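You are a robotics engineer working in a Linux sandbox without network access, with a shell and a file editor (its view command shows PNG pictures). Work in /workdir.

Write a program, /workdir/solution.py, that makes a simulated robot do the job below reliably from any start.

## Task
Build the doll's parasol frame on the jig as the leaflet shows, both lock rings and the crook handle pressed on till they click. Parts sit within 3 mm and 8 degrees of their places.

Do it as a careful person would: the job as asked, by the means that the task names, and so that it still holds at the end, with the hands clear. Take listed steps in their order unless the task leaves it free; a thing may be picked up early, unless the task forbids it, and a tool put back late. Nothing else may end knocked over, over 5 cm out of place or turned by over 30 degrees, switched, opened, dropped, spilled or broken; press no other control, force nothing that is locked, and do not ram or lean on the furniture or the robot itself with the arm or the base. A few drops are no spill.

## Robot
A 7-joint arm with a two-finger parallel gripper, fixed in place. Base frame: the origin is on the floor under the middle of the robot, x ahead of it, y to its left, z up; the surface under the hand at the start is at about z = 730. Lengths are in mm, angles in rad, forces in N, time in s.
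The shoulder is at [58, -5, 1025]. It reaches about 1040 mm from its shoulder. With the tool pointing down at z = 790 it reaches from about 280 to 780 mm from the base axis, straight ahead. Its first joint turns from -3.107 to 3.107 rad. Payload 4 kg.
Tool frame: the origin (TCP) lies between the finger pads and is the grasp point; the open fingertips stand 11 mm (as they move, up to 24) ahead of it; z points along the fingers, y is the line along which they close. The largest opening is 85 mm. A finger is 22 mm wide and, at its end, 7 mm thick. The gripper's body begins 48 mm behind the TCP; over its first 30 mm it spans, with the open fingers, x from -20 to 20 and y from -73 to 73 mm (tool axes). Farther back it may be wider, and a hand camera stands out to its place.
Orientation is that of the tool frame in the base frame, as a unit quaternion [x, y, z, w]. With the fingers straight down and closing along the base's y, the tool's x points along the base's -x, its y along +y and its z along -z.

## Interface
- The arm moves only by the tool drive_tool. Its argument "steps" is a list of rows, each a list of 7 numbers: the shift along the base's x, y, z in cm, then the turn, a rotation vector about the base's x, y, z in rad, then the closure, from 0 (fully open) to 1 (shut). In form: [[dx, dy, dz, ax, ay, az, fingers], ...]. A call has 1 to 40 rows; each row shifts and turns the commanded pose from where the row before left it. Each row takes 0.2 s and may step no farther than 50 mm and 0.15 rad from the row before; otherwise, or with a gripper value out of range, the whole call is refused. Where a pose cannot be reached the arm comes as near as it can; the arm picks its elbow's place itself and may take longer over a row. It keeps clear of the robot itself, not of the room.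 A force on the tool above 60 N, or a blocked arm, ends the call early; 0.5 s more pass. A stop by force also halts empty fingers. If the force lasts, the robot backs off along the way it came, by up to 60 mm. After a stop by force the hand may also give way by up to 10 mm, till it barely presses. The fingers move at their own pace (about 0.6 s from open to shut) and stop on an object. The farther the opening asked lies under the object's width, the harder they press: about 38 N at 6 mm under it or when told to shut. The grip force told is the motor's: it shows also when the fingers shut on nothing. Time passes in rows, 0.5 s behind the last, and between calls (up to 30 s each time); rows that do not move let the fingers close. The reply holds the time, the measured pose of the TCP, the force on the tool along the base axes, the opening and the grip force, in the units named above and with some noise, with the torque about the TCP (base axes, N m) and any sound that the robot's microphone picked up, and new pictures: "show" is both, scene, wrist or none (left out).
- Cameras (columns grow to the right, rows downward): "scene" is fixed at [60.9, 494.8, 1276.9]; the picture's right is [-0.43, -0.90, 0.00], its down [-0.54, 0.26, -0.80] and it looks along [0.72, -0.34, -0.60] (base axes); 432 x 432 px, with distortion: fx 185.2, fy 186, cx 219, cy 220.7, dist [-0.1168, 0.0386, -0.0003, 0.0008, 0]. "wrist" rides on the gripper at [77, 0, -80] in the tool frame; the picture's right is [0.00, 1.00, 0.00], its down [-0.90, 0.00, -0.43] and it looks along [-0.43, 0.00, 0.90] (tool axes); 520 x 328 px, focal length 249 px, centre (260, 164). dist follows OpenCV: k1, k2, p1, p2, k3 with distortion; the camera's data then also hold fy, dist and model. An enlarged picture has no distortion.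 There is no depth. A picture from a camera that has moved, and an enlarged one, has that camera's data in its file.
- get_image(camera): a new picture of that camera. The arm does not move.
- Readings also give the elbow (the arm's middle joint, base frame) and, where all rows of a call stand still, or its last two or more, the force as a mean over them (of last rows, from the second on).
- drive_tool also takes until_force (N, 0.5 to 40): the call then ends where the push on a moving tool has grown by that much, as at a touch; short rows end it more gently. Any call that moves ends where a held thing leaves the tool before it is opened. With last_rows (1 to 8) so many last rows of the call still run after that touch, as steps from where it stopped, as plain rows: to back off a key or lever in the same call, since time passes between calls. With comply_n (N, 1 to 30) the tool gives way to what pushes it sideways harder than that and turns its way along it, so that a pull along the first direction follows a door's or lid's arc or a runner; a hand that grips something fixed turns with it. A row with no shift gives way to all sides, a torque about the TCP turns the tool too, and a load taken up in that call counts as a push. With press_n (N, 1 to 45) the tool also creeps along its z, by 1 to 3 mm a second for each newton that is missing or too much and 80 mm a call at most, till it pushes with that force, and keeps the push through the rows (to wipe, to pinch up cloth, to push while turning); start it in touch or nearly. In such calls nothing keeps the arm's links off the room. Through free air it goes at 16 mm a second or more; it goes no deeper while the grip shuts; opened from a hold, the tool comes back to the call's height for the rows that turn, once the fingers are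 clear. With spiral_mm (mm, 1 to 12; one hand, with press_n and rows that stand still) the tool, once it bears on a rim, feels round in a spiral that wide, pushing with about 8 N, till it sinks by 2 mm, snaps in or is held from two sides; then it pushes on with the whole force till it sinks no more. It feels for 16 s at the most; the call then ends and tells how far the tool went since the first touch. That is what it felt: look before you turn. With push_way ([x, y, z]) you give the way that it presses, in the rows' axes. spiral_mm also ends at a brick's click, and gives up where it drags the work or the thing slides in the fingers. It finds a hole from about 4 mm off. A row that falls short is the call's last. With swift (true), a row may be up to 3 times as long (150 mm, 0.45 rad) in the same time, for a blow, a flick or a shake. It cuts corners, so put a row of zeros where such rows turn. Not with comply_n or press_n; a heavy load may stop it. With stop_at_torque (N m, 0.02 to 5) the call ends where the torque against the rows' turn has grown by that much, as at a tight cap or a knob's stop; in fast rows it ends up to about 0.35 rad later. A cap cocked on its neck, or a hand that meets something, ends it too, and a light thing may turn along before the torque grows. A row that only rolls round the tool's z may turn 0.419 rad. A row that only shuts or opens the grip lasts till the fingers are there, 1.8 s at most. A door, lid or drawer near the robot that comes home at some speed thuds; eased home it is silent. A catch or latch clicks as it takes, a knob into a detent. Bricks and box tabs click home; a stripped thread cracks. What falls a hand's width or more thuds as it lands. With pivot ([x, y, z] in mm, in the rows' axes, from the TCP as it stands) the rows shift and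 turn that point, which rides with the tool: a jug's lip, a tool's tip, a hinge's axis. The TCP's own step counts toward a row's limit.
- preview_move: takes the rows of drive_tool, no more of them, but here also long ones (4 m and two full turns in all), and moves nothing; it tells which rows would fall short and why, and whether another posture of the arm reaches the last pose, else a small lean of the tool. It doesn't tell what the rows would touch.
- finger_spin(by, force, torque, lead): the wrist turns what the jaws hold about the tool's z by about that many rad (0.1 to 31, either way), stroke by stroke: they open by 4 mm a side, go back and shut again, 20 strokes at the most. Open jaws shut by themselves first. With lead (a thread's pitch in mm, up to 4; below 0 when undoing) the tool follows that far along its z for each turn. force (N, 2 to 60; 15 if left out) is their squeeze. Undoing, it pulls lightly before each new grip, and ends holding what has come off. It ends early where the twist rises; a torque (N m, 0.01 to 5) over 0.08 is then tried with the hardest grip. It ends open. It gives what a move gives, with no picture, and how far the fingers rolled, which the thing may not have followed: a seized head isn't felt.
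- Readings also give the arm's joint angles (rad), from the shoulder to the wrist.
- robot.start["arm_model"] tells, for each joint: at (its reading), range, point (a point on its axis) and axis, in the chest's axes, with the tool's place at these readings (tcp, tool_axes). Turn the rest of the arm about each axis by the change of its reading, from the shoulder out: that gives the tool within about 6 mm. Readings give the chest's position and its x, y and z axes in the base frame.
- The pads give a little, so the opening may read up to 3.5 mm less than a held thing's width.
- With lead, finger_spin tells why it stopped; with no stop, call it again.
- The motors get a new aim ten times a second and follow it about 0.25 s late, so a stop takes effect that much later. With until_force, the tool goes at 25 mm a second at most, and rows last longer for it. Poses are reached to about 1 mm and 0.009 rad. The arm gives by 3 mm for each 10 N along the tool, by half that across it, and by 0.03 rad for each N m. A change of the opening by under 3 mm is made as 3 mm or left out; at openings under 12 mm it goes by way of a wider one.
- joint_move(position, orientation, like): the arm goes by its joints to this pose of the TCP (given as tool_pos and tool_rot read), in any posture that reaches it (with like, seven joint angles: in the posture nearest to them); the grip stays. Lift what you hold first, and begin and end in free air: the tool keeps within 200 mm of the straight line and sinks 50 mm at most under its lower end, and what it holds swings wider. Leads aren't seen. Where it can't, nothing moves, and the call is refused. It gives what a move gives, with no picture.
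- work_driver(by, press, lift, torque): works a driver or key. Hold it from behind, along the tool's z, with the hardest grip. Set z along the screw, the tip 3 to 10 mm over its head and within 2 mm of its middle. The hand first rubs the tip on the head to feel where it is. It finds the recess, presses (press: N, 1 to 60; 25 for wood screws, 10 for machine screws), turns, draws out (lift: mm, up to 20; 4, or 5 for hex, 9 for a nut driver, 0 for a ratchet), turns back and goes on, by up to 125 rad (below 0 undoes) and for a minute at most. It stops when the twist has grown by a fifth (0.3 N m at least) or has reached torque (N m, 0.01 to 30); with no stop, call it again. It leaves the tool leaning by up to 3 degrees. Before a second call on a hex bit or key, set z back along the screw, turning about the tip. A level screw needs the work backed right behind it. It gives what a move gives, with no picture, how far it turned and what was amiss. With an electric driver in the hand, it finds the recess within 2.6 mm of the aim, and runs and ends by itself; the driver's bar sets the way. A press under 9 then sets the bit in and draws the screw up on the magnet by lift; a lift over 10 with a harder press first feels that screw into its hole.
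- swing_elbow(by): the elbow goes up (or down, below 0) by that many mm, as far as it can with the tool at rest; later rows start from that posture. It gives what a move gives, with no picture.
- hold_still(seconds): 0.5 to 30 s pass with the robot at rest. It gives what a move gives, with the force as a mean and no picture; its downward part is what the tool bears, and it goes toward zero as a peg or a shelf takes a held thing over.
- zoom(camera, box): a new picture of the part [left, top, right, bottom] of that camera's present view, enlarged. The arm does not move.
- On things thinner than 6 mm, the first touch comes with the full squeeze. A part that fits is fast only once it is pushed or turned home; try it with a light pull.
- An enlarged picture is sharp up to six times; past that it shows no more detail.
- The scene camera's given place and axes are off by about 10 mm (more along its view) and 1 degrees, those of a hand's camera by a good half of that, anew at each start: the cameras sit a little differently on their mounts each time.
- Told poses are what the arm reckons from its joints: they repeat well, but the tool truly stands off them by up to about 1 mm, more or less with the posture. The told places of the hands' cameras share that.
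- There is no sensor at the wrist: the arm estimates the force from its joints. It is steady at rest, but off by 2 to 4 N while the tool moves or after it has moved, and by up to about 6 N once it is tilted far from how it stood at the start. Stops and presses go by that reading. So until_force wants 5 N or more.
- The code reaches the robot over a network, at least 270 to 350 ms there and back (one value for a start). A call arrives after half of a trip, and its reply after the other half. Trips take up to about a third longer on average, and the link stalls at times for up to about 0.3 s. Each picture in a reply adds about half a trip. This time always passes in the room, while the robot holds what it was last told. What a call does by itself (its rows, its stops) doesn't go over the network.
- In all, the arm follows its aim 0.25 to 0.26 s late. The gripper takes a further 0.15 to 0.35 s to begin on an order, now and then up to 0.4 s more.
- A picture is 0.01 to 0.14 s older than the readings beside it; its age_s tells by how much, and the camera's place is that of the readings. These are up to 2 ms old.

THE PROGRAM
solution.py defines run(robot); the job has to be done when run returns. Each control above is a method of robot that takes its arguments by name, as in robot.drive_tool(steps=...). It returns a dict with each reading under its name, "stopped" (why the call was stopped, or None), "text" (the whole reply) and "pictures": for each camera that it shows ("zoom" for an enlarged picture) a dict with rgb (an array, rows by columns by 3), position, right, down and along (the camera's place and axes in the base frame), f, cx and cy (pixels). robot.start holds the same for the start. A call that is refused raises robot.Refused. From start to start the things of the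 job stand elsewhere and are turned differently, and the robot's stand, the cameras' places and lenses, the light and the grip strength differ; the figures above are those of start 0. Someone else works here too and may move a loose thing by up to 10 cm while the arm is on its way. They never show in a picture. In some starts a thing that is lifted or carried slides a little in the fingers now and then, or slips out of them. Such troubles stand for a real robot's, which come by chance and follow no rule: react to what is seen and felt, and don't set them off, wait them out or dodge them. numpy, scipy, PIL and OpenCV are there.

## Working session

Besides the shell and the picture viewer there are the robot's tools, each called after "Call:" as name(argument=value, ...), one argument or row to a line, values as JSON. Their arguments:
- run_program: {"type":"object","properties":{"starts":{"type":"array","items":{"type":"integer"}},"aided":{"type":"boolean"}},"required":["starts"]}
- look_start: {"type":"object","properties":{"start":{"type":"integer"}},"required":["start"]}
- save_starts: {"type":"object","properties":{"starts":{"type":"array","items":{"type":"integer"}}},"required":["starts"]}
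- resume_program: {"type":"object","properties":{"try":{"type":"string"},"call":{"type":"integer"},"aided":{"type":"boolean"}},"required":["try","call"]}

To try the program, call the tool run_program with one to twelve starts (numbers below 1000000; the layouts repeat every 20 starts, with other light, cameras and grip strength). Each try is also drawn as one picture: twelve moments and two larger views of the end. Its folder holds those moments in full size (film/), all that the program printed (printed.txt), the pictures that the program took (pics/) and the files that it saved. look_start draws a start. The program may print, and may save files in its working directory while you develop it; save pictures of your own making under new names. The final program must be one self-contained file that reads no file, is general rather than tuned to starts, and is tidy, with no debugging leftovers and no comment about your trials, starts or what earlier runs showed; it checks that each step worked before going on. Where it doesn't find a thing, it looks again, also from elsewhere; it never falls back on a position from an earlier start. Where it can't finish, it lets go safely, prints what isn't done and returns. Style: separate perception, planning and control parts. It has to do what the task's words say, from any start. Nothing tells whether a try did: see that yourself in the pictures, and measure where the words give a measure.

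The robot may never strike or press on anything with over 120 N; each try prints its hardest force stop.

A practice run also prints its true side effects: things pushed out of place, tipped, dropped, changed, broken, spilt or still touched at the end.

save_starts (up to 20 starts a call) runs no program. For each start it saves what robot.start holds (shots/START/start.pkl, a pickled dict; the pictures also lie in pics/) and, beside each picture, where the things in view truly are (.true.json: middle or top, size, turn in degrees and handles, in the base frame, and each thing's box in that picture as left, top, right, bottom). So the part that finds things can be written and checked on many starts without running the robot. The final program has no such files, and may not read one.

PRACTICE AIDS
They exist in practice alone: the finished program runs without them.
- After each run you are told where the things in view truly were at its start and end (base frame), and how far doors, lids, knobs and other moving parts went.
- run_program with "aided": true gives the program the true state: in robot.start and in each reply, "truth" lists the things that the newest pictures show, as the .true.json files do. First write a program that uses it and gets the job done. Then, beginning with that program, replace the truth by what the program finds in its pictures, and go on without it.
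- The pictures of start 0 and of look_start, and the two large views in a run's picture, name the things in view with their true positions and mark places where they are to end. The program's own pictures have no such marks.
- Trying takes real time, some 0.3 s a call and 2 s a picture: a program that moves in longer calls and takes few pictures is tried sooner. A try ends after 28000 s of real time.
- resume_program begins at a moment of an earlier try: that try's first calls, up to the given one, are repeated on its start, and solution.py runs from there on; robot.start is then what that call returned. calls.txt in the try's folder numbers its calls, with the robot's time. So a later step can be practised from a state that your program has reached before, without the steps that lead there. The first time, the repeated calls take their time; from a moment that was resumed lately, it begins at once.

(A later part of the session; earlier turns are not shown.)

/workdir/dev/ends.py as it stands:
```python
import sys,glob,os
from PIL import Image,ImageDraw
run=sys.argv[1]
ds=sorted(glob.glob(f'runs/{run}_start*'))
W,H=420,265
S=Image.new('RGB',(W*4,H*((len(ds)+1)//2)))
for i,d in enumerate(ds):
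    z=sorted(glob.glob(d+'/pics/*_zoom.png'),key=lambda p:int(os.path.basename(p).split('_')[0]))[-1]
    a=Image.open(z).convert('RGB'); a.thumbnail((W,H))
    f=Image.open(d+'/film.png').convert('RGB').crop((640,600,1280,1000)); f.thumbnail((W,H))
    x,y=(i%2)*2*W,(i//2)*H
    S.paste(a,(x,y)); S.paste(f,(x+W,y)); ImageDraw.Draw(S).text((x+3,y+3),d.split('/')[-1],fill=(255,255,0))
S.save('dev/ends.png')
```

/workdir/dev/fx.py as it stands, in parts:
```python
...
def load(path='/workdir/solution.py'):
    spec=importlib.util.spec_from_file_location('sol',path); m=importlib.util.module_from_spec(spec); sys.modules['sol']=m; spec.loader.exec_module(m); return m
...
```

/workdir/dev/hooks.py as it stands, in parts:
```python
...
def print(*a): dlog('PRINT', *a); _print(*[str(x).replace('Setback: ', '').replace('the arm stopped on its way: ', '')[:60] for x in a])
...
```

```bash
cd /workdir && sed -n 1385,1524p solution.py; sed -n 1584,1736p solution.py; sed -n 2205,2245p solution.py
```

```text
    for index, link in enumerate(LINKS):
        turns, axis = joint_turns(index, joints[:, index])
        hinges.append(axes @ axis)
        places.append(place)
        axes = axes @ turns
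        place = place + axes @ np.array(link, float)
    hinges, places = np.stack(hinges, 1), np.stack(places, 1)
    poses = np.tile(np.eye(4), (len(joints), 1, 1))
    poses[:, :3, :3], poses[:, :3, 3] = axes * [-1, -1, 1], place
    jacobians = np.concatenate([np.cross(hinges, place[:, None] - places) / 1000, hinges], 2).transpose(0, 2, 1)
    return poses, jacobians, places[:, 3]


def wrist_of(pose):
    return pose[:3, 3] - HAND_LENGTH * pose[:3, 2]


def postures(pose):
    """Postures, elbow up, that put the tool near this pose."""
    reach = wrist_of(pose) - SHOULDER
    distance = norm(reach)
    if not 250 < distance < UPPER_ARM + FOREARM - 3:
        return np.zeros((0, 7))
    out = reach / distance
    along = (distance ** 2 + UPPER_ARM ** 2 - FOREARM ** 2) / (2 * distance)
    up = unit(UP - out * out[2])
    swivels = np.linspace(-0.9, 0.9, 13)[:, None]
    outwards = np.cos(swivels) * up + np.sin(swivels) * np.cross(out, up)
    elbows = along * out + np.sqrt(UPPER_ARM ** 2 - along ** 2) * outwards
    forwards = np.where(elbows[:, :2] @ out[:2] > -40, 1, -1)
    q1 = np.arctan2(elbows[:, 1] * forwards, elbows[:, 0] * forwards)
    q2 = np.arccos(elbows[:, 2] / UPPER_ARM) * forwards
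    axes = joint_turns(0, q1)[0] @ joint_turns(1, q2)[0]
    forearm = np.einsum("nij,ni->nj", axes, unit(reach - elbows))
    q3, q4 = np.arctan2(-forearm[:, 1], forearm[:, 0]), np.arccos(forearm[:, 2])
    axes = axes @ joint_turns(2, q3)[0] @ joint_turns(3, q4)[0]
    rest = axes.transpose(0, 2, 1) @ (pose[:3, :3] * [-1, -1, 1])
    q5, q6 = -np.arctan2(rest[:, 1, 2], rest[:, 0, 2]), np.arccos(np.clip(rest[:, 2, 2], -1, 1))
    q7 = -np.arctan2(rest[:, 2, 1], -rest[:, 2, 0])
    plain = np.c_[q1, q2, q3, q4, q5, q6, q7]
    return np.vstack([plain, np.c_[plain[:, :4], wrap(q5 + np.pi), -q6, wrap(q7 + np.pi)]])


def elbow_offset(poses, elbows):
    """How far each elbow has swung out of the upright plane through the shoulder and the wrist."""
    out = unit((poses[:, :3, 3] - HAND_LENGTH * poses[:, :3, 2] - SHOULDER)[:, :2])
    return np.abs(out[:, 0] * (elbows - SHOULDER)[:, 1] - out[:, 1] * (elbows - SHOULDER)[:, 0])


def mast_distance(elbows):
    """How far each upper arm passes from the mast on the robot's stand."""
    arms, mast = (elbows - SHOULDER)[:, :2], MAST - SHOULDER[:2]
    shares = np.clip(arms @ mast / np.maximum(norm(arms) ** 2, 1), 0, 1)
    return norm(mast - shares[:, None] * arms)


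def strain(joints, poses, jacobians, elbows):
    """How near each posture is to a joint's end, to a singularity, to the robot's body or to the bench."""
    room = np.minimum(joints - JOINT_LOW, JOINT_HIGH - joints)
    ease = np.sqrt(np.maximum(np.linalg.eigvalsh(jacobians @ jacobians.transpose(0, 2, 1))[:, 0], 1e-9))
    cost = 2 * np.sum(np.maximum(1 - room / 0.35, 0) ** 2, 1) + (0.06 / ease) ** 2
    cost += np.maximum(1 - (elbows[:, 2] - SHOULDER[2]) / 200, 0) ** 2 + (elbow_offset(poses, elbows) / 260) ** 4
    cost += np.maximum((90 - mast_distance(elbows)) / 11, 0) ** 3
    cost += np.maximum((np.abs(joints[:, 4]) - TWISTED) / 0.4, 0) ** 2
    return cost + UNUSABLE * ((room.min(1) < 0.06) | (ease < 0.018) | (elbows[:, 2] < SHOULDER[2] + 30))


def track(joints, path):
    """Follows a path of poses from a batch of postures as the arm would: last postures, worst strains."""
    joints, worst = joints.copy(), np.zeros(len(joints))
    for pose in path:
        for _ in range(6):
            poses, jacobians, elbows = forward(joints)
            turns = Rotation.from_matrix(pose[:3, :3] @ poses[:, :3, :3].transpose(0, 2, 1)).as_rotvec()
            errors = np.c_[(pose[:3, 3] - poses[:, :3, 3]) / 1000, turns]
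            if np.all((norm(errors) < 0.004) | (worst >= UNUSABLE)):
                break
            damped = jacobians @ jacobians.transpose(0, 2, 1) + 1e-4 * np.eye(6)
            steps = np.einsum("nij,ni->nj", jacobians, np.linalg.solve(damped, errors[..., None])[..., 0])
            joints += steps * np.minimum(1, 0.3 / np.maximum(np.abs(steps).max(1, keepdims=True), 1e-9))
        worst = np.maximum(worst, strain(joints, poses, jacobians, elbows) + UNUSABLE * (norm(errors) > 0.006))
        if worst.min() >= UNUSABLE:
            break
    return joints, worst


def side_and_slant(pose):
    """Splits a tool's orientation into its camera's bearing and a slant away from straight down."""
    upright = swing(pose[:3, 2], -UP) @ pose
    return yaw_of(upright), rotation_vector(inverse(upright) @ pose)


def blend(start, end, long_way, bow):
    """Gives the poses at any parts of the way between two tool poses. The tool turns about the vertical the short
    or the long way round, and its path bows out to the left by that much."""
    (side0, slant0), (side1, slant1) = side_and_slant(start), side_and_slant(end)
    sweep, chord = wrap(side1 - side0), end[:3, 3] - start[:3, 3]
    sweep -= long_way * 2 * np.pi * np.sign(sweep)
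    aside = bow * unit(np.array([-chord[1], chord[0], 0]))
    return lambda parts: [shift(*(start[:3, 3] + part * chord + 4 * part * (1 - part) * aside))
                          @ turn(np.pi * heading((side0 + part * sweep) / 2)) @ turn(slant0 + part * (slant1 - slant0))
                          for part in parts]


def stretch(start, end, row_shift=ROW_SHIFT, long_way=False, bow=0.0, eased=True):
    """The poses of the rows from one pose to another, starting and ending gently."""
    poses_at = blend(start, end, long_way, bow)
    probe = poses_at((0, 0.02, 0.5, 0.52, 0.98, 1))
    paces = [np.divide(gap(a, b), (row_shift, ROW_TURN)) for a, b in zip(probe[::2], probe[1::2])]
    full = max(50 * np.max(paces), 0.01)
    rows = np.arange(int(np.ceil(full + 1.5 * eased)))
    speeds = np.minimum(1, (np.minimum(rows, rows[::-1]) + 1) / 2.5) if eased else np.ones(len(rows))
    while speeds.max() * full > speeds.sum():
        speeds = np.insert(speeds, len(speeds) // 2, speeds.max())
    return poses_at(np.cumsum(speeds) / speeds.sum())


def along(path, step):
    """Poses, so far apart at most, along a path of straight pieces on which the tool doesn't turn."""
    poses = [path[0]]
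    for start, end in zip(path, path[1:]):
        chord = end[:3, 3] - start[:3, 3]
        parts = np.linspace(0, 1, int(np.ceil(norm(chord) / step)) + 1)[1:]
        poses += [shift(*(part * chord)) @ start for part in parts]
    return poses


def surface_points(shape, spacing=4.0):
    """Points along a shape's edges and round sides."""
    edges = np.concatenate([shape.outline(eye) for eye in np.diag([1e4, 1e4, 1e4])[:1 + bool(len(shape.barrels))]])
    points = [np.linspace(a, b, int(norm(b - a) / spacing) + 2) for a, b in edges]
    points = np.vstack([*points, shape.corners])
    return points[np.unique(np.round(points / (0.6 * spacing)), axis=0, return_index=True)[1]]


@functools.cache
def skin(shape):
    return surface_points(shape)


class Route:
    """Rows to drive, then (if the posture has to change) a move by the joints, then more rows."""
    first: list
    swap: tuple = None
    last: list = field(default_factory=list)


def plain_ways(start, goal):
    """The poses to pass between the start and the goal on ways that go up, across and down, from low to high."""
    lowest = max(start[2, 3], goal[2, 3])
    heights = [lowest] + [height for height in CRUISING if height > lowest + 15]
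    return [(start, goal)] + [(lifted(start, height, upright), lifted(goal, height, upright))
                              for upright, height in itertools.product((False, True), heights)]


def low_ways(start, goal):
    """Ways on which a load can't fall far: they come at the goal from aside if need be, and only there go up."""
    direct = [way for way in plain_ways(start, goal) if way[1][2, 3] < LOW_CARRY]
    sides = [shift(*(length * heading(angle))) for length in (60, 120) for angle in np.arange(0, 360, 45) * DEG]
    sides.sort(key=lambda side: norm((side @ goal - start)[:2, 3]))
    if direct:
        return direct + [(above, side @ over) for above, over in direct[1:3] for side in sides]
    return [(lifted(start, height, False), raised(side @ goal, height - goal[2, 3]), raised(side @ goal, 10))
            for height in CRUISING[:2] if height > start[2, 3] - 15 for side in sides]


def scattered_ways(start, goal):
    """Ways by poses that are scattered round those of the plain ways."""
    random = np.random.default_rng(0)

    def beside(pose, height, scatter):
        aside = shift(*random.normal(0, scatter, 2)) @ pose @ turn_z(random.normal(0, scatter / 200))
        return lifted(aside, height, random.random() < 0.5)

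    heights = sorted({round(over[2, 3]) for _, over in plain_ways(start, goal)[1:]})
    return [(beside(start, height, scatter), beside(goal, height, 70))
            for scatter in (0, 0, 0, 60, 60) for height in heights]


def is_direct(sweep):
    """Whether the tool keeps as near to the straight line as a move by the joints must."""
    places = sweep[:, :3, 3]
    line = np.linspace(places[0], places[-1], 30)
    return norm(places[:, None] - line).min(1).max() < 185 and places[:, 2].min() > line[:, 2].min() - 45


class RoutePlanner:
    """Finds a free route to the first of the poses `work` that ends in a posture fit for them all."""

    def __init__(self, start, joints, work, obstacles, carried, chart):
        self.start, self.goal, self.work, self.joints = start, work[0], along(work, 60), np.array([joints], float)
        self.obstacles, self.carried, self.chart = obstacles, carried, chart
        self.load = next((body for body in carried if isinstance(body, Part)), None)
        self.easiest = work_strain(work)
        self.bearable = max(12.0, track(self.joints, [start])[1][0] + 2)

    def best(self, may_swap):
        ends = self.start, self.goal
        for candidates in ((low_ways(*ends) if self.load else []) + plain_ways(*ends), scattered_ways(*ends)):
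            ways = [(above, overs) for above, *overs in candidates
                    if self.free(self.start, above) and all(map(self.free, overs, [*overs[1:], self.goal]))]
            fallback = None
            for route, good in itertools.chain(self.by_rows(ways), self.by_joints(ways if may_swap else [])):
                if good:
                    return route
                fallback = fallback or route
            if fallback:
                return fallback
        return None

    def free(self, first, second, *manner):
        ends = [pose for pose in (first, second) if pose is self.start or pose is self.goal]
        needed = np.clip(0.7 * self.obstacles.room_on(ends, self.carried), 0.5, 12)
        path = stretch(first, second, 14, *manner, eased=False)
        return self.obstacles.room_on(path, self.carried, needed + 1, needed) >= needed

    def rows(self, first, second, *manner):
        row_shift = LOADED_ROW_SHIFT if self.load else ROW_SHIFT
        return stretch(first, second, row_shift, *manner) if max(gap(first, second)) > 1e-4 else []

    def last_rows(self, overs):
        return [pose for leg in itertools.pairwise([*overs, self.goal]) for pose in self.rows(*leg)]

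    def over_table(self, path):
        """Whether the load stays well away from the table's edge, as far as the path's ends allow."""
        if not self.load:
            return True
        middles = np.array([apply(pose @ self.load.pose, self.load.kind.middle) for pose in [self.start, *path]])
        depths = self.chart.inland(middles)
        return np.all(depths > np.minimum(min(depths[0], depths[-1]) - 15, SAFE_INLAND + (middles[:, 2] - TABLE_Z) / 2))

    def by_rows(self, ways):
        """Routes that keep the posture, and whether each ends in a good one. A low load is carried round things."""
        for (above, overs), bow, long_way in itertools.product(ways, (0, 50, -50, 100, -100, 160, -160), (False, True)):
            if (bow and not (self.load and above[2, 3] < LOW_CARRY)) or not self.free(above, overs[0], long_way, bow):
                continue
            path = self.rows(self.start, above) + self.rows(above, overs[0], long_way, bow) + self.last_rows(overs)
            if self.over_table(path):
                arrived, on_way = track(self.joints, path)
                at_work = track(arrived, self.work)[1][0] if on_way[0] < self.bearable else UNUSABLE
                if at_work < max(self.easiest + 1.2, 6):
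                    yield Route(path), at_work < self.easiest + 1.2

    def by_joints(self, ways):
        """Routes that change the posture in free air, and whether each ends in a good one.
        High above all things the empty hand may swing as it likes."""
        for above, (over, *later) in sorted(ways, key=lambda way: way[0][2, 3]):
            first, last, options = self.rows(self.start, above), self.last_rows([over, *later]), postures(over)
            risen, rising = track(self.joints, first)
            if rising[0] >= self.bearable or not len(options):
                continue
            options, aloft = track(options, [over])[0], not self.load and min(above[2, 3], over[2, 3]) > ALOFT
            strains = track(options, [over, *last, *self.work])[1]
            order = np.argsort(strains + 0.15 * np.abs(options - risen).max(1))
            sweeps = ((best, forward(np.linspace(risen[0], options[best], 40))[0])
                      for best in order if strains[best] < min(self.easiest + 8, UNUSABLE))
            for best, sweep in itertools.islice(filter(lambda option: aloft or is_direct(option[1]), sweeps), 3):
                if aloft or self.obstacles.room_on(sweep, self.carried, 41, 40) >= 40:
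                    yield Route(first, (over, options[best]), last), strains[best] < self.easiest + 2


def relaxing(pose, joints, obstacles, carried):
    """Short free paths from this pose; first those that rise, and on which the arm gets into an easier posture."""
    (model,), (jacobian,), _ = forward(joints[None])
    twists = np.random.default_rng(0).normal(0, (0.05, 0.05, 0.05, 0.25, 0.25, 0.25), (400, 6))
    ends = joints + twists @ np.linalg.pinv(jacobian).T
    ends = ends[np.abs(ends - joints).max(1) < 0.7]
    poses, jacobians, elbows = forward(ends)
    needed = np.clip(obstacles.room_on([pose], carried) - 0.5, 0, 5)
    for end in ends[np.argsort(strain(ends, poses, jacobians, elbows) - poses[:, 2, 3] / 50)[:150]]:
        path = list(forward(np.linspace(joints, end, 21)[1:])[0] @ inverse(model) @ pose)
        if obstacles.room_on(path, carried, needed + 1, needed) >= needed:
            yield path


def way_out(pose, obstacles, carried):
    """The lowest pose straight above this one at which the hand and its load are clear of all things."""
    for height in range(0, 260, 10):
        if obstacles.room_on([raised(pose, height)], carried, 4) >= 3:
            return raised(pose, height)
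    return raised(pose, 40)


# ======================================================================================
# Planning: grips, the ways to and from the parts' places, and viewpoints
# ======================================================================================

HOVER, LIFT_OFF = 38.0, 3.0
STEEPEST = 62 * DEG
PAD_ROOM, BULK_ROOM = 0.6, 3.0


@dataclass
                self.relax()
            clear = way_out(arm.aim, obstacles, self.carried())
            clear = raised(clear, rise * (clear[2, 3] < TABLE_Z + 300))
            if clear[2, 3] > arm.aim[2, 3] + 1:
                arm.move(clear, 10)
            arm.centre_elbow(allowed)
            route = RoutePlanner(arm.aim, arm.joints, work, obstacles, self.carried(), self.chart).best(may_swap)
            if route and arm.follow(route):
                return True
            may_swap = route is None or rise > 0
        return False

    def travel(self, work):
        if not self.reach(work):
            raise Setback("there is no free route")

    def look(self, points, distance, elevation, side=None, avoid=(), margin=6.0):
        """Goes to see the points from a free viewpoint."""
        points = np.atleast_2d(points)
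        middle, obstacles = (points.min(0) + points.max(0)) / 2, Obstacles(self.things())
        for _ in range(3):
            pose = plan_view(middle, distance, elevation, obstacles, self.arm.joints, self.carried(), side, avoid)
            if pose is None:
                break
            if self.reach([pose]):
                return self.arm.picture(points, margin)
            avoid = [*avoid, bearing(apply(pose, NOMINAL_MOUNT[:3, 3]) - middle)]
        raise Setback("there is no free viewpoint")

    def look_round(self, points, distance, elevations, margin, shunned=()):
        """Views of the points from different sides, and if possible not from the shunned ones."""
        views, middle = [], np.atleast_2d(points).mean(0)
        for elevation in elevations:
            taken = [bearing(view.eye - middle) for view in views]
            views.append(self.look(points, distance, elevation * DEG, avoid=[*taken, *shunned], margin=margin))
        return views

    def overview(self):
        """Charts the table from a fan of high viewpoints, each time from other ones."""
        if not self.held:
            self.arm.ask_opening(MAX_OPENING)
```

```bash
cd /workdir && python3 - <<'E'
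import glob,os,json,numpy as np
d='runs/084_start316'
L=[l.split() for l in open(d+'/calls.txt')]
t=[float(l[1]) for l in L]
print([(L[i][0],L[i][1],round(t[i]-t[i-1],1)) for i in range(1,len(L)) if t[i]-t[i-1]>5.5 and L[i][3]=='drive_tool'])
fs=sorted(glob.glob(d+'/pics/*.json'),key=lambda p:int(os.path.basename(p).split('_')[0]))
pc=[l for l in L if l[3] in('zoom','get_image')]
print(len(pc),len(fs))
for l,f in zip(pc,fs[len(fs)-len(pc):]):
    j=json.load(open(f))
    if 280<float(l[1])<480: print(l[0],l[1],os.path.basename(f)[:-5],np.round(j['position']),np.round(j['along'],1),np.round(j['down'],1))
E
```

```text
[('15', '31.5', 12.3), ('27', '62.4', 9.1), ('31', '76.9', 10.0), ('33', '86.8', 9.6), ('37', '103.3', 12.0), ('39', '113.7', 10.1), ('43', '126.6', 8.3), ('45', '133.3', 6.4), ('52', '150.2', 6.4), ('55', '161.9', 8.8), ('62', '179.3', 8.6), ('69', '198.1', 9.2), ('77', '214.7', 6.5), ('84', '230.1', 6.3), ('123', '307.2', 5.8), ('145', '350.7', 6.2), ('153', '371.6', 10.6), ('161', '401.8', 19.7), ('177', '442.0', 14.1), ('189', '471.7', 10.3), ('199', '494.9', 6.6), ('202', '506.2', 8.7), ('209', '521.1', 5.7), ('216', '537.6', 7.1), ('219', '548.3', 8.6), ('224', '563.7', 10.6), ('232', '581.7', 7.4), ('235', '591.9', 7.6), ('240', '605.0', 8.3), ('247', '623.0', 8.5), ('255', '639.8', 6.3), ('262', '655.1', 6.2), ('270', '671.3', 5.9), ('307', '743.1', 6.1), ('315', '759.6', 6.1), ('322', '776.7', 7.9), ('341', '816.2', 6.9), ('344', '825.5', 6.6), ('358', '854.2', 6.9), ('373', '884.3', 6.3), ('381', '901.3', 5.9), ('388', '917.7', 7.0)]
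91 93
115 287.5 139_zoom [235. 617. 918.] [ 0.  -0.1 -1. ] [ 0.7 -0.7  0.1]
121 297.2 146_zoom [236. 617. 935.] [ 0.  -0.1 -1. ] [ 0.7 -0.7  0.1]
126 312.4 152_zoom [107. 788. 923.] [ 0.1  0.1 -1. ] [-0.8 -0.6 -0.1]
132 323.6 158_zoom [184. 677. 909.] [ 0.1  0.1 -1. ] [-0.8 -0.6 -0.1]
140 336.8 167_zoom [246. 720. 887.] [-0.4 -0.3 -0.9] [-0.7 -0.5  0.5]
146 351.0 174_wrist [194. 474. 888.] [ 0.5  0.1 -0.9] [0.8 0.2 0.5]
152 361.0 181_zoom [195. 472. 904.] [ 0.5  0.1 -0.9] [0.8 0.2 0.5]
156 374.3 185_zoom [ 66. 803. 922.] [ 0.2  0.2 -1. ] [-0.8 -0.5 -0.3]
164 406.9 195_zoom [164. 664. 910.] [ 0.2  0.2 -1. ] [-0.8 -0.5 -0.3]
172 420.1 203_zoom [245. 721. 886.] [-0.4 -0.3 -0.9] [-0.7 -0.5  0.5]
179 444.8 211_wrist [302. 365. 888.] [ 0.1  0.5 -0.9] [0.2 0.8 0.5]
185 454.6 218_zoom [302. 368. 908.] [ 0.1  0.5 -0.9] [0.2 0.8 0.5]
188 461.4 221_zoom [211. 435. 980.] [ 0.6  0.4 -0.7] [0.6 0.3 0.7]
191 474.3 225_zoom [417. 381. 980.] [-0.4  0.6 -0.7] [-0.3  0.6  0.8]
```

Call:
run_program(
  starts=[319,320,321,322,323,324,325],
)

```text
start 319: the program ran to its end; ended at 922 s after 398 calls; force stops 0; side effects: none; picture: runs/085_start319/film.png
truly, at the start (base frame, mm): short black notch middle [407.0, -197.0, 742.0], turned 103.0 degrees; yellow stop sleeve middle [582.0, -23.0, 753.0], turned -90.0 degrees; tall green runner middle [718.0, -61.0, 752.0], turned 25.0 degrees; gold tip cup middle [610.0, -190.0, 736.0], turned -172.0 degrees; red collar middle [652.0, -23.0, 751.0], turned -90.0 degrees; long bamboo rib middle [596.0, 610.0, 760.0], turned 5.0 degrees; red stretcher middle [458.0, 597.0, 755.0], turned 5.0 degrees; long bamboo rib middle [599.0, 576.0, 760.0], turned 5.0 degrees; red stretcher middle [461.0, 563.0,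 755.0], turned 5.0 degrees; long bamboo rib middle [603.0, 543.0, 760.0], turned 5.0 degrees; red stretcher middle [464.0, 529.0, 755.0], turned 5.0 degrees; long bamboo rib middle [606.0, 509.0, 760.0], turned 5.0 degrees; red stretcher middle [468.0, 496.0, 755.0], turned 5.0 degrees; long bamboo rib middle [609.0, 475.0, 760.0], turned 5.0 degrees; red stretcher middle [471.0, 462.0, 755.0], turned 5.0 degrees; long bamboo rib middle [612.0, 441.0, 760.0], turned 5.0 degrees
truly, at the end (base frame, mm): short black notch middle [552.0, 220.0, 776.0], turned 91.0 degrees; tall green runner middle [552.0, 220.0, 832.0], turned 90.0 degrees; gold tip cup middle [552.0, 220.0, 896.0], turned -118.0 degrees; red collar middle [552.0, 220.0, 908.0], turned -75.0 degrees; long bamboo rib middle [475.0, 176.0, 778.0], turned -150.0 degrees; red stretcher middle [508.0, 195.0, 801.0], turned -150.0 degrees; long bamboo rib middle [475.0, 265.0, 778.0], turned 150.0 degrees; red stretcher middle [508.0, 246.0, 801.0], turned 151.0 degrees; long bamboo rib middle [552.0, 309.0, 778.0], turned 90.0 degrees; red stretcher middle [552.0, 271.0, 801.0], turned 91.0 degrees; long bamboo rib middle [629.0, 264.0, 778.0], turned 30.0 degrees; red stretcher middle [596.0, 245.0, 801.0], turned 30.0 degrees; long bamboo rib middle [629.0, 176.0, 778.0], turned -30.0 degrees; red stretcher middle [596.0, 195.0, 801.0], turned -30.0 degrees; long bamboo rib middle [552.0, 131.0, 778.0], turned -90.0 degrees; white lock ring middle [552.0, 220.0, 783.0], turned -75.0 degrees
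The frame is built.

start 320: the program ran to its end; ended at 899 s after 376 calls; force stops 0; side effects: none; picture: runs/085_start320/film.png
truly, at the start (base frame, mm): short black notch middle [712.0, -259.0, 748.0], turned -159.0 degrees; yellow stop sleeve middle [582.0, -123.0, 753.0], turned -90.0 degrees; tall green runner middle [414.0, -267.0, 759.0], turned 167.0 degrees; gold tip cup middle [734.0, -183.0, 736.0], turned 130.0 degrees; red collar middle [652.0, -123.0, 751.0], turned -90.0 degrees; long bamboo rib middle [571.0, 515.0, 760.0], turned 5.0 degrees; red stretcher middle [433.0, 502.0, 755.0], turned 5.0 degrees; long bamboo rib middle [574.0, 481.0, 760.0], turned 5.0 degrees; red stretcher middle [436.0, 468.0, 755.0], turned 5.0 degrees; long bamboo rib middle [577.0, 447.0, 760.0], turned 5.0 degrees; red stretcher middle [439.0, 434.0, 755.0], turned 5.0 degrees; long bamboo rib middle [581.0, 413.0, 760.0], turned 5.0 degrees; red stretcher middle [442.0, 400.0, 755.0], turned 5.0 degrees; long bamboo rib middle [584.0, 379.0, 760.0], turned 5.0 degrees; red stretcher middle [446.0, 366.0, 755.0], turned 5.0 degrees; long bamboo rib middle [587.0, 346.0, 760.0], turned 5.0 degrees
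truly, at the end (base frame, mm): short black notch middle [552.0, 120.0, 776.0], turned 150.0 degrees; tall green runner middle [552.0, 120.0, 832.0], turned -150.0 degrees; gold tip cup middle [552.0, 120.0, 896.0], turned -174.0 degrees; red collar middle [552.0, 120.0, 908.0], turned -30.0 degrees; long bamboo rib middle [475.0, 76.0, 778.0], turned -150.0 degrees; red stretcher middle [509.0, 95.0, 801.0], turned -150.0 degrees; long bamboo rib middle [475.0, 165.0, 778.0], turned 150.0 degrees; red stretcher middle [509.0, 146.0, 801.0], turned 151.0 degrees; long bamboo rib middle [552.0, 209.0, 778.0], turned 90.0 degrees; red stretcher middle [552.0, 171.0, 801.0], turned 90.0 degrees; long bamboo rib middle [629.0, 165.0, 778.0], turned 30.0 degrees; red stretcher middle [596.0, 145.0, 801.0], turned 30.0 degrees; long bamboo rib middle [629.0, 76.0, 778.0], turned -30.0 degrees; red stretcher middle [596.0, 95.0, 801.0], turned -30.0 degrees; long bamboo rib middle [553.0, 32.0, 778.0], turned -90.0 degrees; red stretcher middle [553.0, 70.0, 801.0], turned -90.0 degrees
The frame is built.

start 321: the program ran to its end; ended at 913 s after 385 calls; force stops 0; side effects: none; picture: runs/085_start321/film.png
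truly, at the start (base frame, mm): short black notch middle [504.0, 154.0, 754.0], turned -61.0 degrees; yellow stop sleeve middle [603.0, 286.0, 753.0], turned -48.0 degrees; tall green runner middle [685.0, 149.0, 752.0], turned -98.0 degrees; gold tip cup middle [799.0, 213.0, 736.0], turned -89.0 degrees; red collar middle [655.0, 333.0, 751.0], turned -48.0 degrees; long bamboo rib middle [148.0, 751.0, 760.0], turned 45.0 degrees; long bamboo rib middle [172.0, 727.0, 760.0], turned 45.0 degrees; long bamboo rib middle [196.0, 703.0, 760.0], turned 45.0 degrees; long bamboo rib middle [220.0, 680.0, 760.0], turned 45.0 degrees; long bamboo rib middle [244.0, 656.0, 760.0], turned 45.0 degrees; long bamboo rib middle [269.0, 632.0, 760.0], turned 45.0 degrees; white lock ring middle [551.0, 239.0, 752.0], turned -48.0 degrees; white lock ring middle [608.0, 177.0, 752.0], turned -48.0 degrees; crook handle middle [717.0, 266.0, 774.0], turned -48.0 degrees; blue frame jig middle [412.0, 440.0, 830.0], turned -45.0 degrees; hub board middle [605.0, 232.0, 743.0], turned -48.0 degrees
truly, at the end (base frame, mm): tall green runner middle [412.0, 440.0, 832.0], turned -45.0 degrees; gold tip cup middle [412.0, 440.0, 896.0], turned -26.0 degrees; red collar middle [411.0, 440.0, 908.0], turned -16.0 degrees; long bamboo rib middle [388.0, 354.0, 778.0], turned -105.0 degrees; red stretcher middle [398.0, 391.0, 801.0], turned -105.0 degrees; long bamboo rib middle [326.0, 417.0, 778.0], turned -165.0 degrees; red stretcher middle [363.0, 427.0, 801.0], turned -165.0 degrees; long bamboo rib middle [348.0, 503.0, 778.0], turned 135.0 degrees; red stretcher middle [376.0, 476.0, 801.0], turned 135.0 degrees; long bamboo rib middle [434.0, 525.0, 778.0], turned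 75.0 degrees; red stretcher middle [424.0, 489.0, 801.0], turned 75.0 degrees; long bamboo rib middle [497.0, 463.0, 778.0], turned 15.0 degrees; red stretcher middle [460.0, 453.0, 801.0], turned 15.0 degrees; long bamboo rib middle [474.0, 377.0, 778.0], turned -45.0 degrees; white lock ring middle [412.0, 440.0, 783.0], turned -30.0 degrees; white lock ring middle [412.0, 440.0, 829.0], turned 135.0 degrees
The frame is built.

start 322: the program ran to its end; ended at 883 s after 379 calls; force stops 0; side effects: none; picture: runs/085_start322/film.png
truly, at the start (base frame, mm): short black notch middle [369.0, -107.0, 748.0], turned 100.0 degrees; yellow stop sleeve middle [573.0, -79.0, 753.0], turned -86.0 degrees; tall green runner middle [434.0, -202.0, 764.0], turned -154.0 degrees; gold tip cup middle [737.0, -212.0, 736.0], turned 20.0 degrees; red collar middle [643.0, -74.0, 751.0], turned -86.0 degrees; long bamboo rib middle [625.0, 576.0, 760.0], turned -1.0 degrees; red stretcher middle [487.0, 577.0, 755.0], turned -1.0 degrees; long bamboo rib middle [625.0, 542.0, 760.0], turned -1.0 degrees; red stretcher middle [486.0, 543.0, 755.0], turned -1.0 degrees; long bamboo rib middle [625.0, 508.0, 760.0], turned -1.0 degrees; red stretcher middle [486.0, 509.0, 755.0], turned -1.0 degrees; long bamboo rib middle [624.0, 474.0, 760.0], turned -1.0 degrees; red stretcher middle [486.0, 475.0, 755.0], turned -1.0 degrees; long bamboo rib middle [624.0, 440.0, 760.0], turned -1.0 degrees; red stretcher middle [485.0, 441.0, 755.0], turned -1.0 degrees; long bamboo rib middle [624.0, 406.0, 760.0], turned -1.0 degrees
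truly, at the end (base frame, mm): tall green runner middle [552.0, 170.0, 832.0], turned -150.0 degrees; gold tip cup middle [552.0, 170.0, 896.0], turned 85.0 degrees; red collar middle [552.0, 171.0, 908.0], turned -30.0 degrees; long bamboo rib middle [475.0, 125.0, 778.0], turned -150.0 degrees; red stretcher middle [508.0, 144.0, 801.0], turned -150.0 degrees; long bamboo rib middle [475.0, 215.0, 778.0], turned 150.0 degrees; red stretcher middle [509.0, 196.0, 801.0], turned 150.0 degrees; long bamboo rib middle [552.0, 259.0, 778.0], turned 90.0 degrees; red stretcher middle [552.0, 221.0, 801.0], turned 90.0 degrees; long bamboo rib middle [629.0, 214.0, 778.0], turned 30.0 degrees; red stretcher middle [596.0, 195.0, 801.0], turned 30.0 degrees; long bamboo rib middle [629.0, 127.0, 778.0], turned -30.0 degrees; red stretcher middle [596.0, 145.0, 801.0], turned -30.0 degrees; long bamboo rib middle [553.0, 82.0, 778.0], turned -90.0 degrees; red stretcher middle [553.0, 120.0, 801.0], turned -90.0 degrees; white lock ring middle [552.0, 170.0, 783.0], turned -75.0 degrees
The frame is built.

start 323: the program ran to its end; ended at 866 s after 379 calls; force stops 0; side effects: none; picture: runs/085_start323/film.png
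truly, at the start (base frame, mm): short black notch middle [477.0, 194.0, 754.0], turned 41.0 degrees; yellow stop sleeve middle [569.0, 325.0, 753.0], turned -45.0 degrees; tall green runner middle [588.0, 104.0, 752.0], turned 78.0 degrees; gold tip cup middle [660.0, 180.0, 736.0], turned -20.0 degrees; red collar middle [619.0, 374.0, 751.0], turned -45.0 degrees; long bamboo rib middle [118.0, 793.0, 760.0], turned 55.0 degrees; red stretcher middle [39.0, 679.0, 755.0], turned 55.0 degrees; long bamboo rib middle [146.0, 773.0, 760.0], turned 55.0 degrees; red stretcher middle [67.0, 659.0, 755.0], turned 55.0 degrees; long bamboo rib middle [174.0, 754.0, 760.0], turned 55.0 degrees; red stretcher middle [95.0, 640.0, 755.0], turned 55.0 degrees; long bamboo rib middle [202.0, 734.0, 760.0], turned 55.0 degrees; red stretcher middle [123.0, 621.0, 755.0], turned 55.0 degrees; long bamboo rib middle [230.0, 715.0, 760.0], turned 55.0 degrees; red stretcher middle [151.0, 601.0, 755.0], turned 55.0 degrees; long bamboo rib middle [258.0, 695.0, 760.0], turned 55.0 degrees
truly, at the end (base frame, mm): tall green runner middle [377.0, 476.0, 832.0], turned 135.0 degrees; gold tip cup middle [376.0, 475.0, 896.0], turned 62.0 degrees; red collar middle [376.0, 475.0, 908.0], turned -45.0 degrees; long bamboo rib middle [353.0, 390.0, 778.0], turned -105.0 degrees; red stretcher middle [363.0, 426.0, 801.0], turned -105.0 degrees; long bamboo rib middle [291.0, 452.0, 778.0], turned -165.0 degrees; red stretcher middle [328.0, 463.0, 801.0], turned -165.0 degrees; long bamboo rib middle [315.0, 538.0, 778.0], turned 135.0 degrees; red stretcher middle [341.0, 511.0, 801.0], turned 135.0 degrees; long bamboo rib middle [398.0, 560.0, 778.0], turned 75.0 degrees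; red stretcher middle [389.0, 524.0, 801.0], turned 75.0 degrees; long bamboo rib middle [462.0, 499.0, 778.0], turned 15.0 degrees; red stretcher middle [425.0, 489.0, 801.0], turned 16.0 degrees; long bamboo rib middle [439.0, 413.0, 778.0], turned -45.0 degrees; white lock ring middle [376.0, 475.0, 783.0], turned -15.0 degrees; white lock ring middle [377.0, 476.0, 829.0], turned 1.0 degrees
The frame is built.

start 324: the program ran to its end; ended at 903 s after 383 calls; force stops 0; side effects: none; picture: runs/085_start324/film.png
truly, at the start (base frame, mm): short black notch middle [379.0, 105.0, 751.0], turned -1.0 degrees; yellow stop sleeve middle [499.0, 254.0, 753.0], turned -45.0 degrees; tall green runner middle [453.0, 26.0, 759.0], turned 12.0 degrees; gold tip cup middle [576.0, 49.0, 736.0], turned 81.0 degrees; red collar middle [548.0, 303.0, 751.0], turned -45.0 degrees; long bamboo rib middle [46.0, 734.0, 760.0], turned 56.0 degrees; long bamboo rib middle [75.0, 715.0, 760.0], turned 56.0 degrees; long bamboo rib middle [103.0, 696.0, 760.0], turned 56.0 degrees; long bamboo rib middle [131.0, 677.0, 760.0], turned 56.0 degrees; long bamboo rib middle [159.0, 658.0, 760.0], turned 56.0 degrees; long bamboo rib middle [187.0, 639.0, 760.0], turned 56.0 degrees; white lock ring middle [449.0, 204.0, 752.0], turned -45.0 degrees; white lock ring middle [508.0, 145.0, 752.0], turned -45.0 degrees; crook handle middle [613.0, 238.0, 774.0], turned -45.0 degrees; hub board middle [503.0, 199.0, 743.0], turned -45.0 degrees; blue frame jig middle [305.0, 404.0, 830.0], turned -45.0 degrees
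truly, at the end (base frame, mm): short black notch middle [305.0, 404.0, 776.0], turned 74.0 degrees; tall green runner middle [306.0, 405.0, 832.0], turned 76.0 degrees; gold tip cup middle [306.0, 405.0, 896.0], turned 115.0 degrees; red collar middle [305.0, 405.0, 908.0], turned -16.0 degrees; long bamboo rib middle [282.0, 319.0, 778.0], turned -105.0 degrees; red stretcher middle [293.0, 356.0, 801.0], turned -106.0 degrees; long bamboo rib middle [219.0, 381.0, 778.0], turned -165.0 degrees; red stretcher middle [256.0, 390.0, 801.0], turned -165.0 degrees; long bamboo rib middle [243.0, 467.0, 778.0], turned 135.0 degrees; red stretcher middle [270.0, 440.0, 801.0], turned 135.0 degrees; long bamboo rib middle [329.0, 491.0, 778.0], turned 75.0 degrees; red stretcher middle [318.0, 453.0, 801.0], turned 75.0 degrees; long bamboo rib middle [391.0, 428.0, 778.0], turned 15.0 degrees; red stretcher middle [354.0, 418.0, 801.0], turned 15.0 degrees; long bamboo rib middle [368.0, 341.0, 778.0], turned -45.0 degrees; red stretcher middle [341.0, 369.0, 801.0], turned -46.0 degrees
Setback: the arm stopped on its way: stopped in row 6: the held thing left the tool; the commanded pose is now the measured one
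The frame is built.

start 325: the program ran to its end; ended at 882 s after 367 calls; force stops 0; side effects: none; picture: runs/085_start325/film.png
truly, at the start (base frame, mm): short black notch middle [457.0, -82.0, 754.0], turned -89.0 degrees; yellow stop sleeve middle [597.0, -80.0, 753.0], turned -89.0 degrees; tall green runner middle [394.0, -216.0, 752.0], turned 57.0 degrees; gold tip cup middle [624.0, -271.0, 736.0], turned 33.0 degrees; red collar middle [667.0, -79.0, 751.0], turned -89.0 degrees; long bamboo rib middle [573.0, 589.0, 760.0], turned 13.0 degrees; red stretcher middle [437.0, 558.0, 755.0], turned 13.0 degrees; long bamboo rib middle [580.0, 556.0, 760.0], turned 13.0 degrees; red stretcher middle [445.0, 525.0, 755.0], turned 13.0 degrees; long bamboo rib middle [588.0, 523.0, 760.0], turned 13.0 degrees; red stretcher middle [453.0, 491.0, 755.0], turned 13.0 degrees; long bamboo rib middle [596.0, 490.0, 760.0], turned 13.0 degrees; red stretcher middle [461.0, 458.0, 755.0], turned 13.0 degrees; long bamboo rib middle [603.0, 457.0, 760.0], turned 13.0 degrees; red stretcher middle [468.0, 425.0, 755.0], turned 13.0 degrees; long bamboo rib middle [611.0, 424.0, 760.0], turned 13.0 degrees
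truly, at the end (base frame, mm): short black notch middle [552.0, 170.0, 776.0], turned -90.0 degrees; tall green runner middle [552.0, 170.0, 832.0], turned 90.0 degrees; gold tip cup middle [552.0, 171.0, 896.0], turned 75.0 degrees; red collar middle [552.0, 170.0, 908.0], turned -60.0 degrees; long bamboo rib middle [475.0, 127.0, 778.0], turned -150.0 degrees; red stretcher middle [508.0, 146.0, 801.0], turned -150.0 degrees; long bamboo rib middle [475.0, 214.0, 778.0], turned 150.0 degrees; red stretcher middle [509.0, 195.0, 801.0], turned 150.0 degrees; long bamboo rib middle [552.0, 259.0, 778.0], turned 90.0 degrees; red stretcher middle [552.0, 221.0, 801.0], turned 90.0 degrees; long bamboo rib middle [629.0, 215.0, 778.0], turned 30.0 degrees; red stretcher middle [596.0, 196.0, 801.0], turned 30.0 degrees; long bamboo rib middle [630.0, 126.0, 778.0], turned -30.0 degrees; red stretcher middle [596.0, 145.0, 801.0], turned -30.0 degrees; long bamboo rib middle [552.0, 81.0, 778.0], turned -90.0 degrees; white lock ring middle [552.0, 170.0, 783.0], turned -75.0 degrees
The frame is built.
```

```bash
cd /workdir && python3 dev/ends.py 085
```

```text
(no output)
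```

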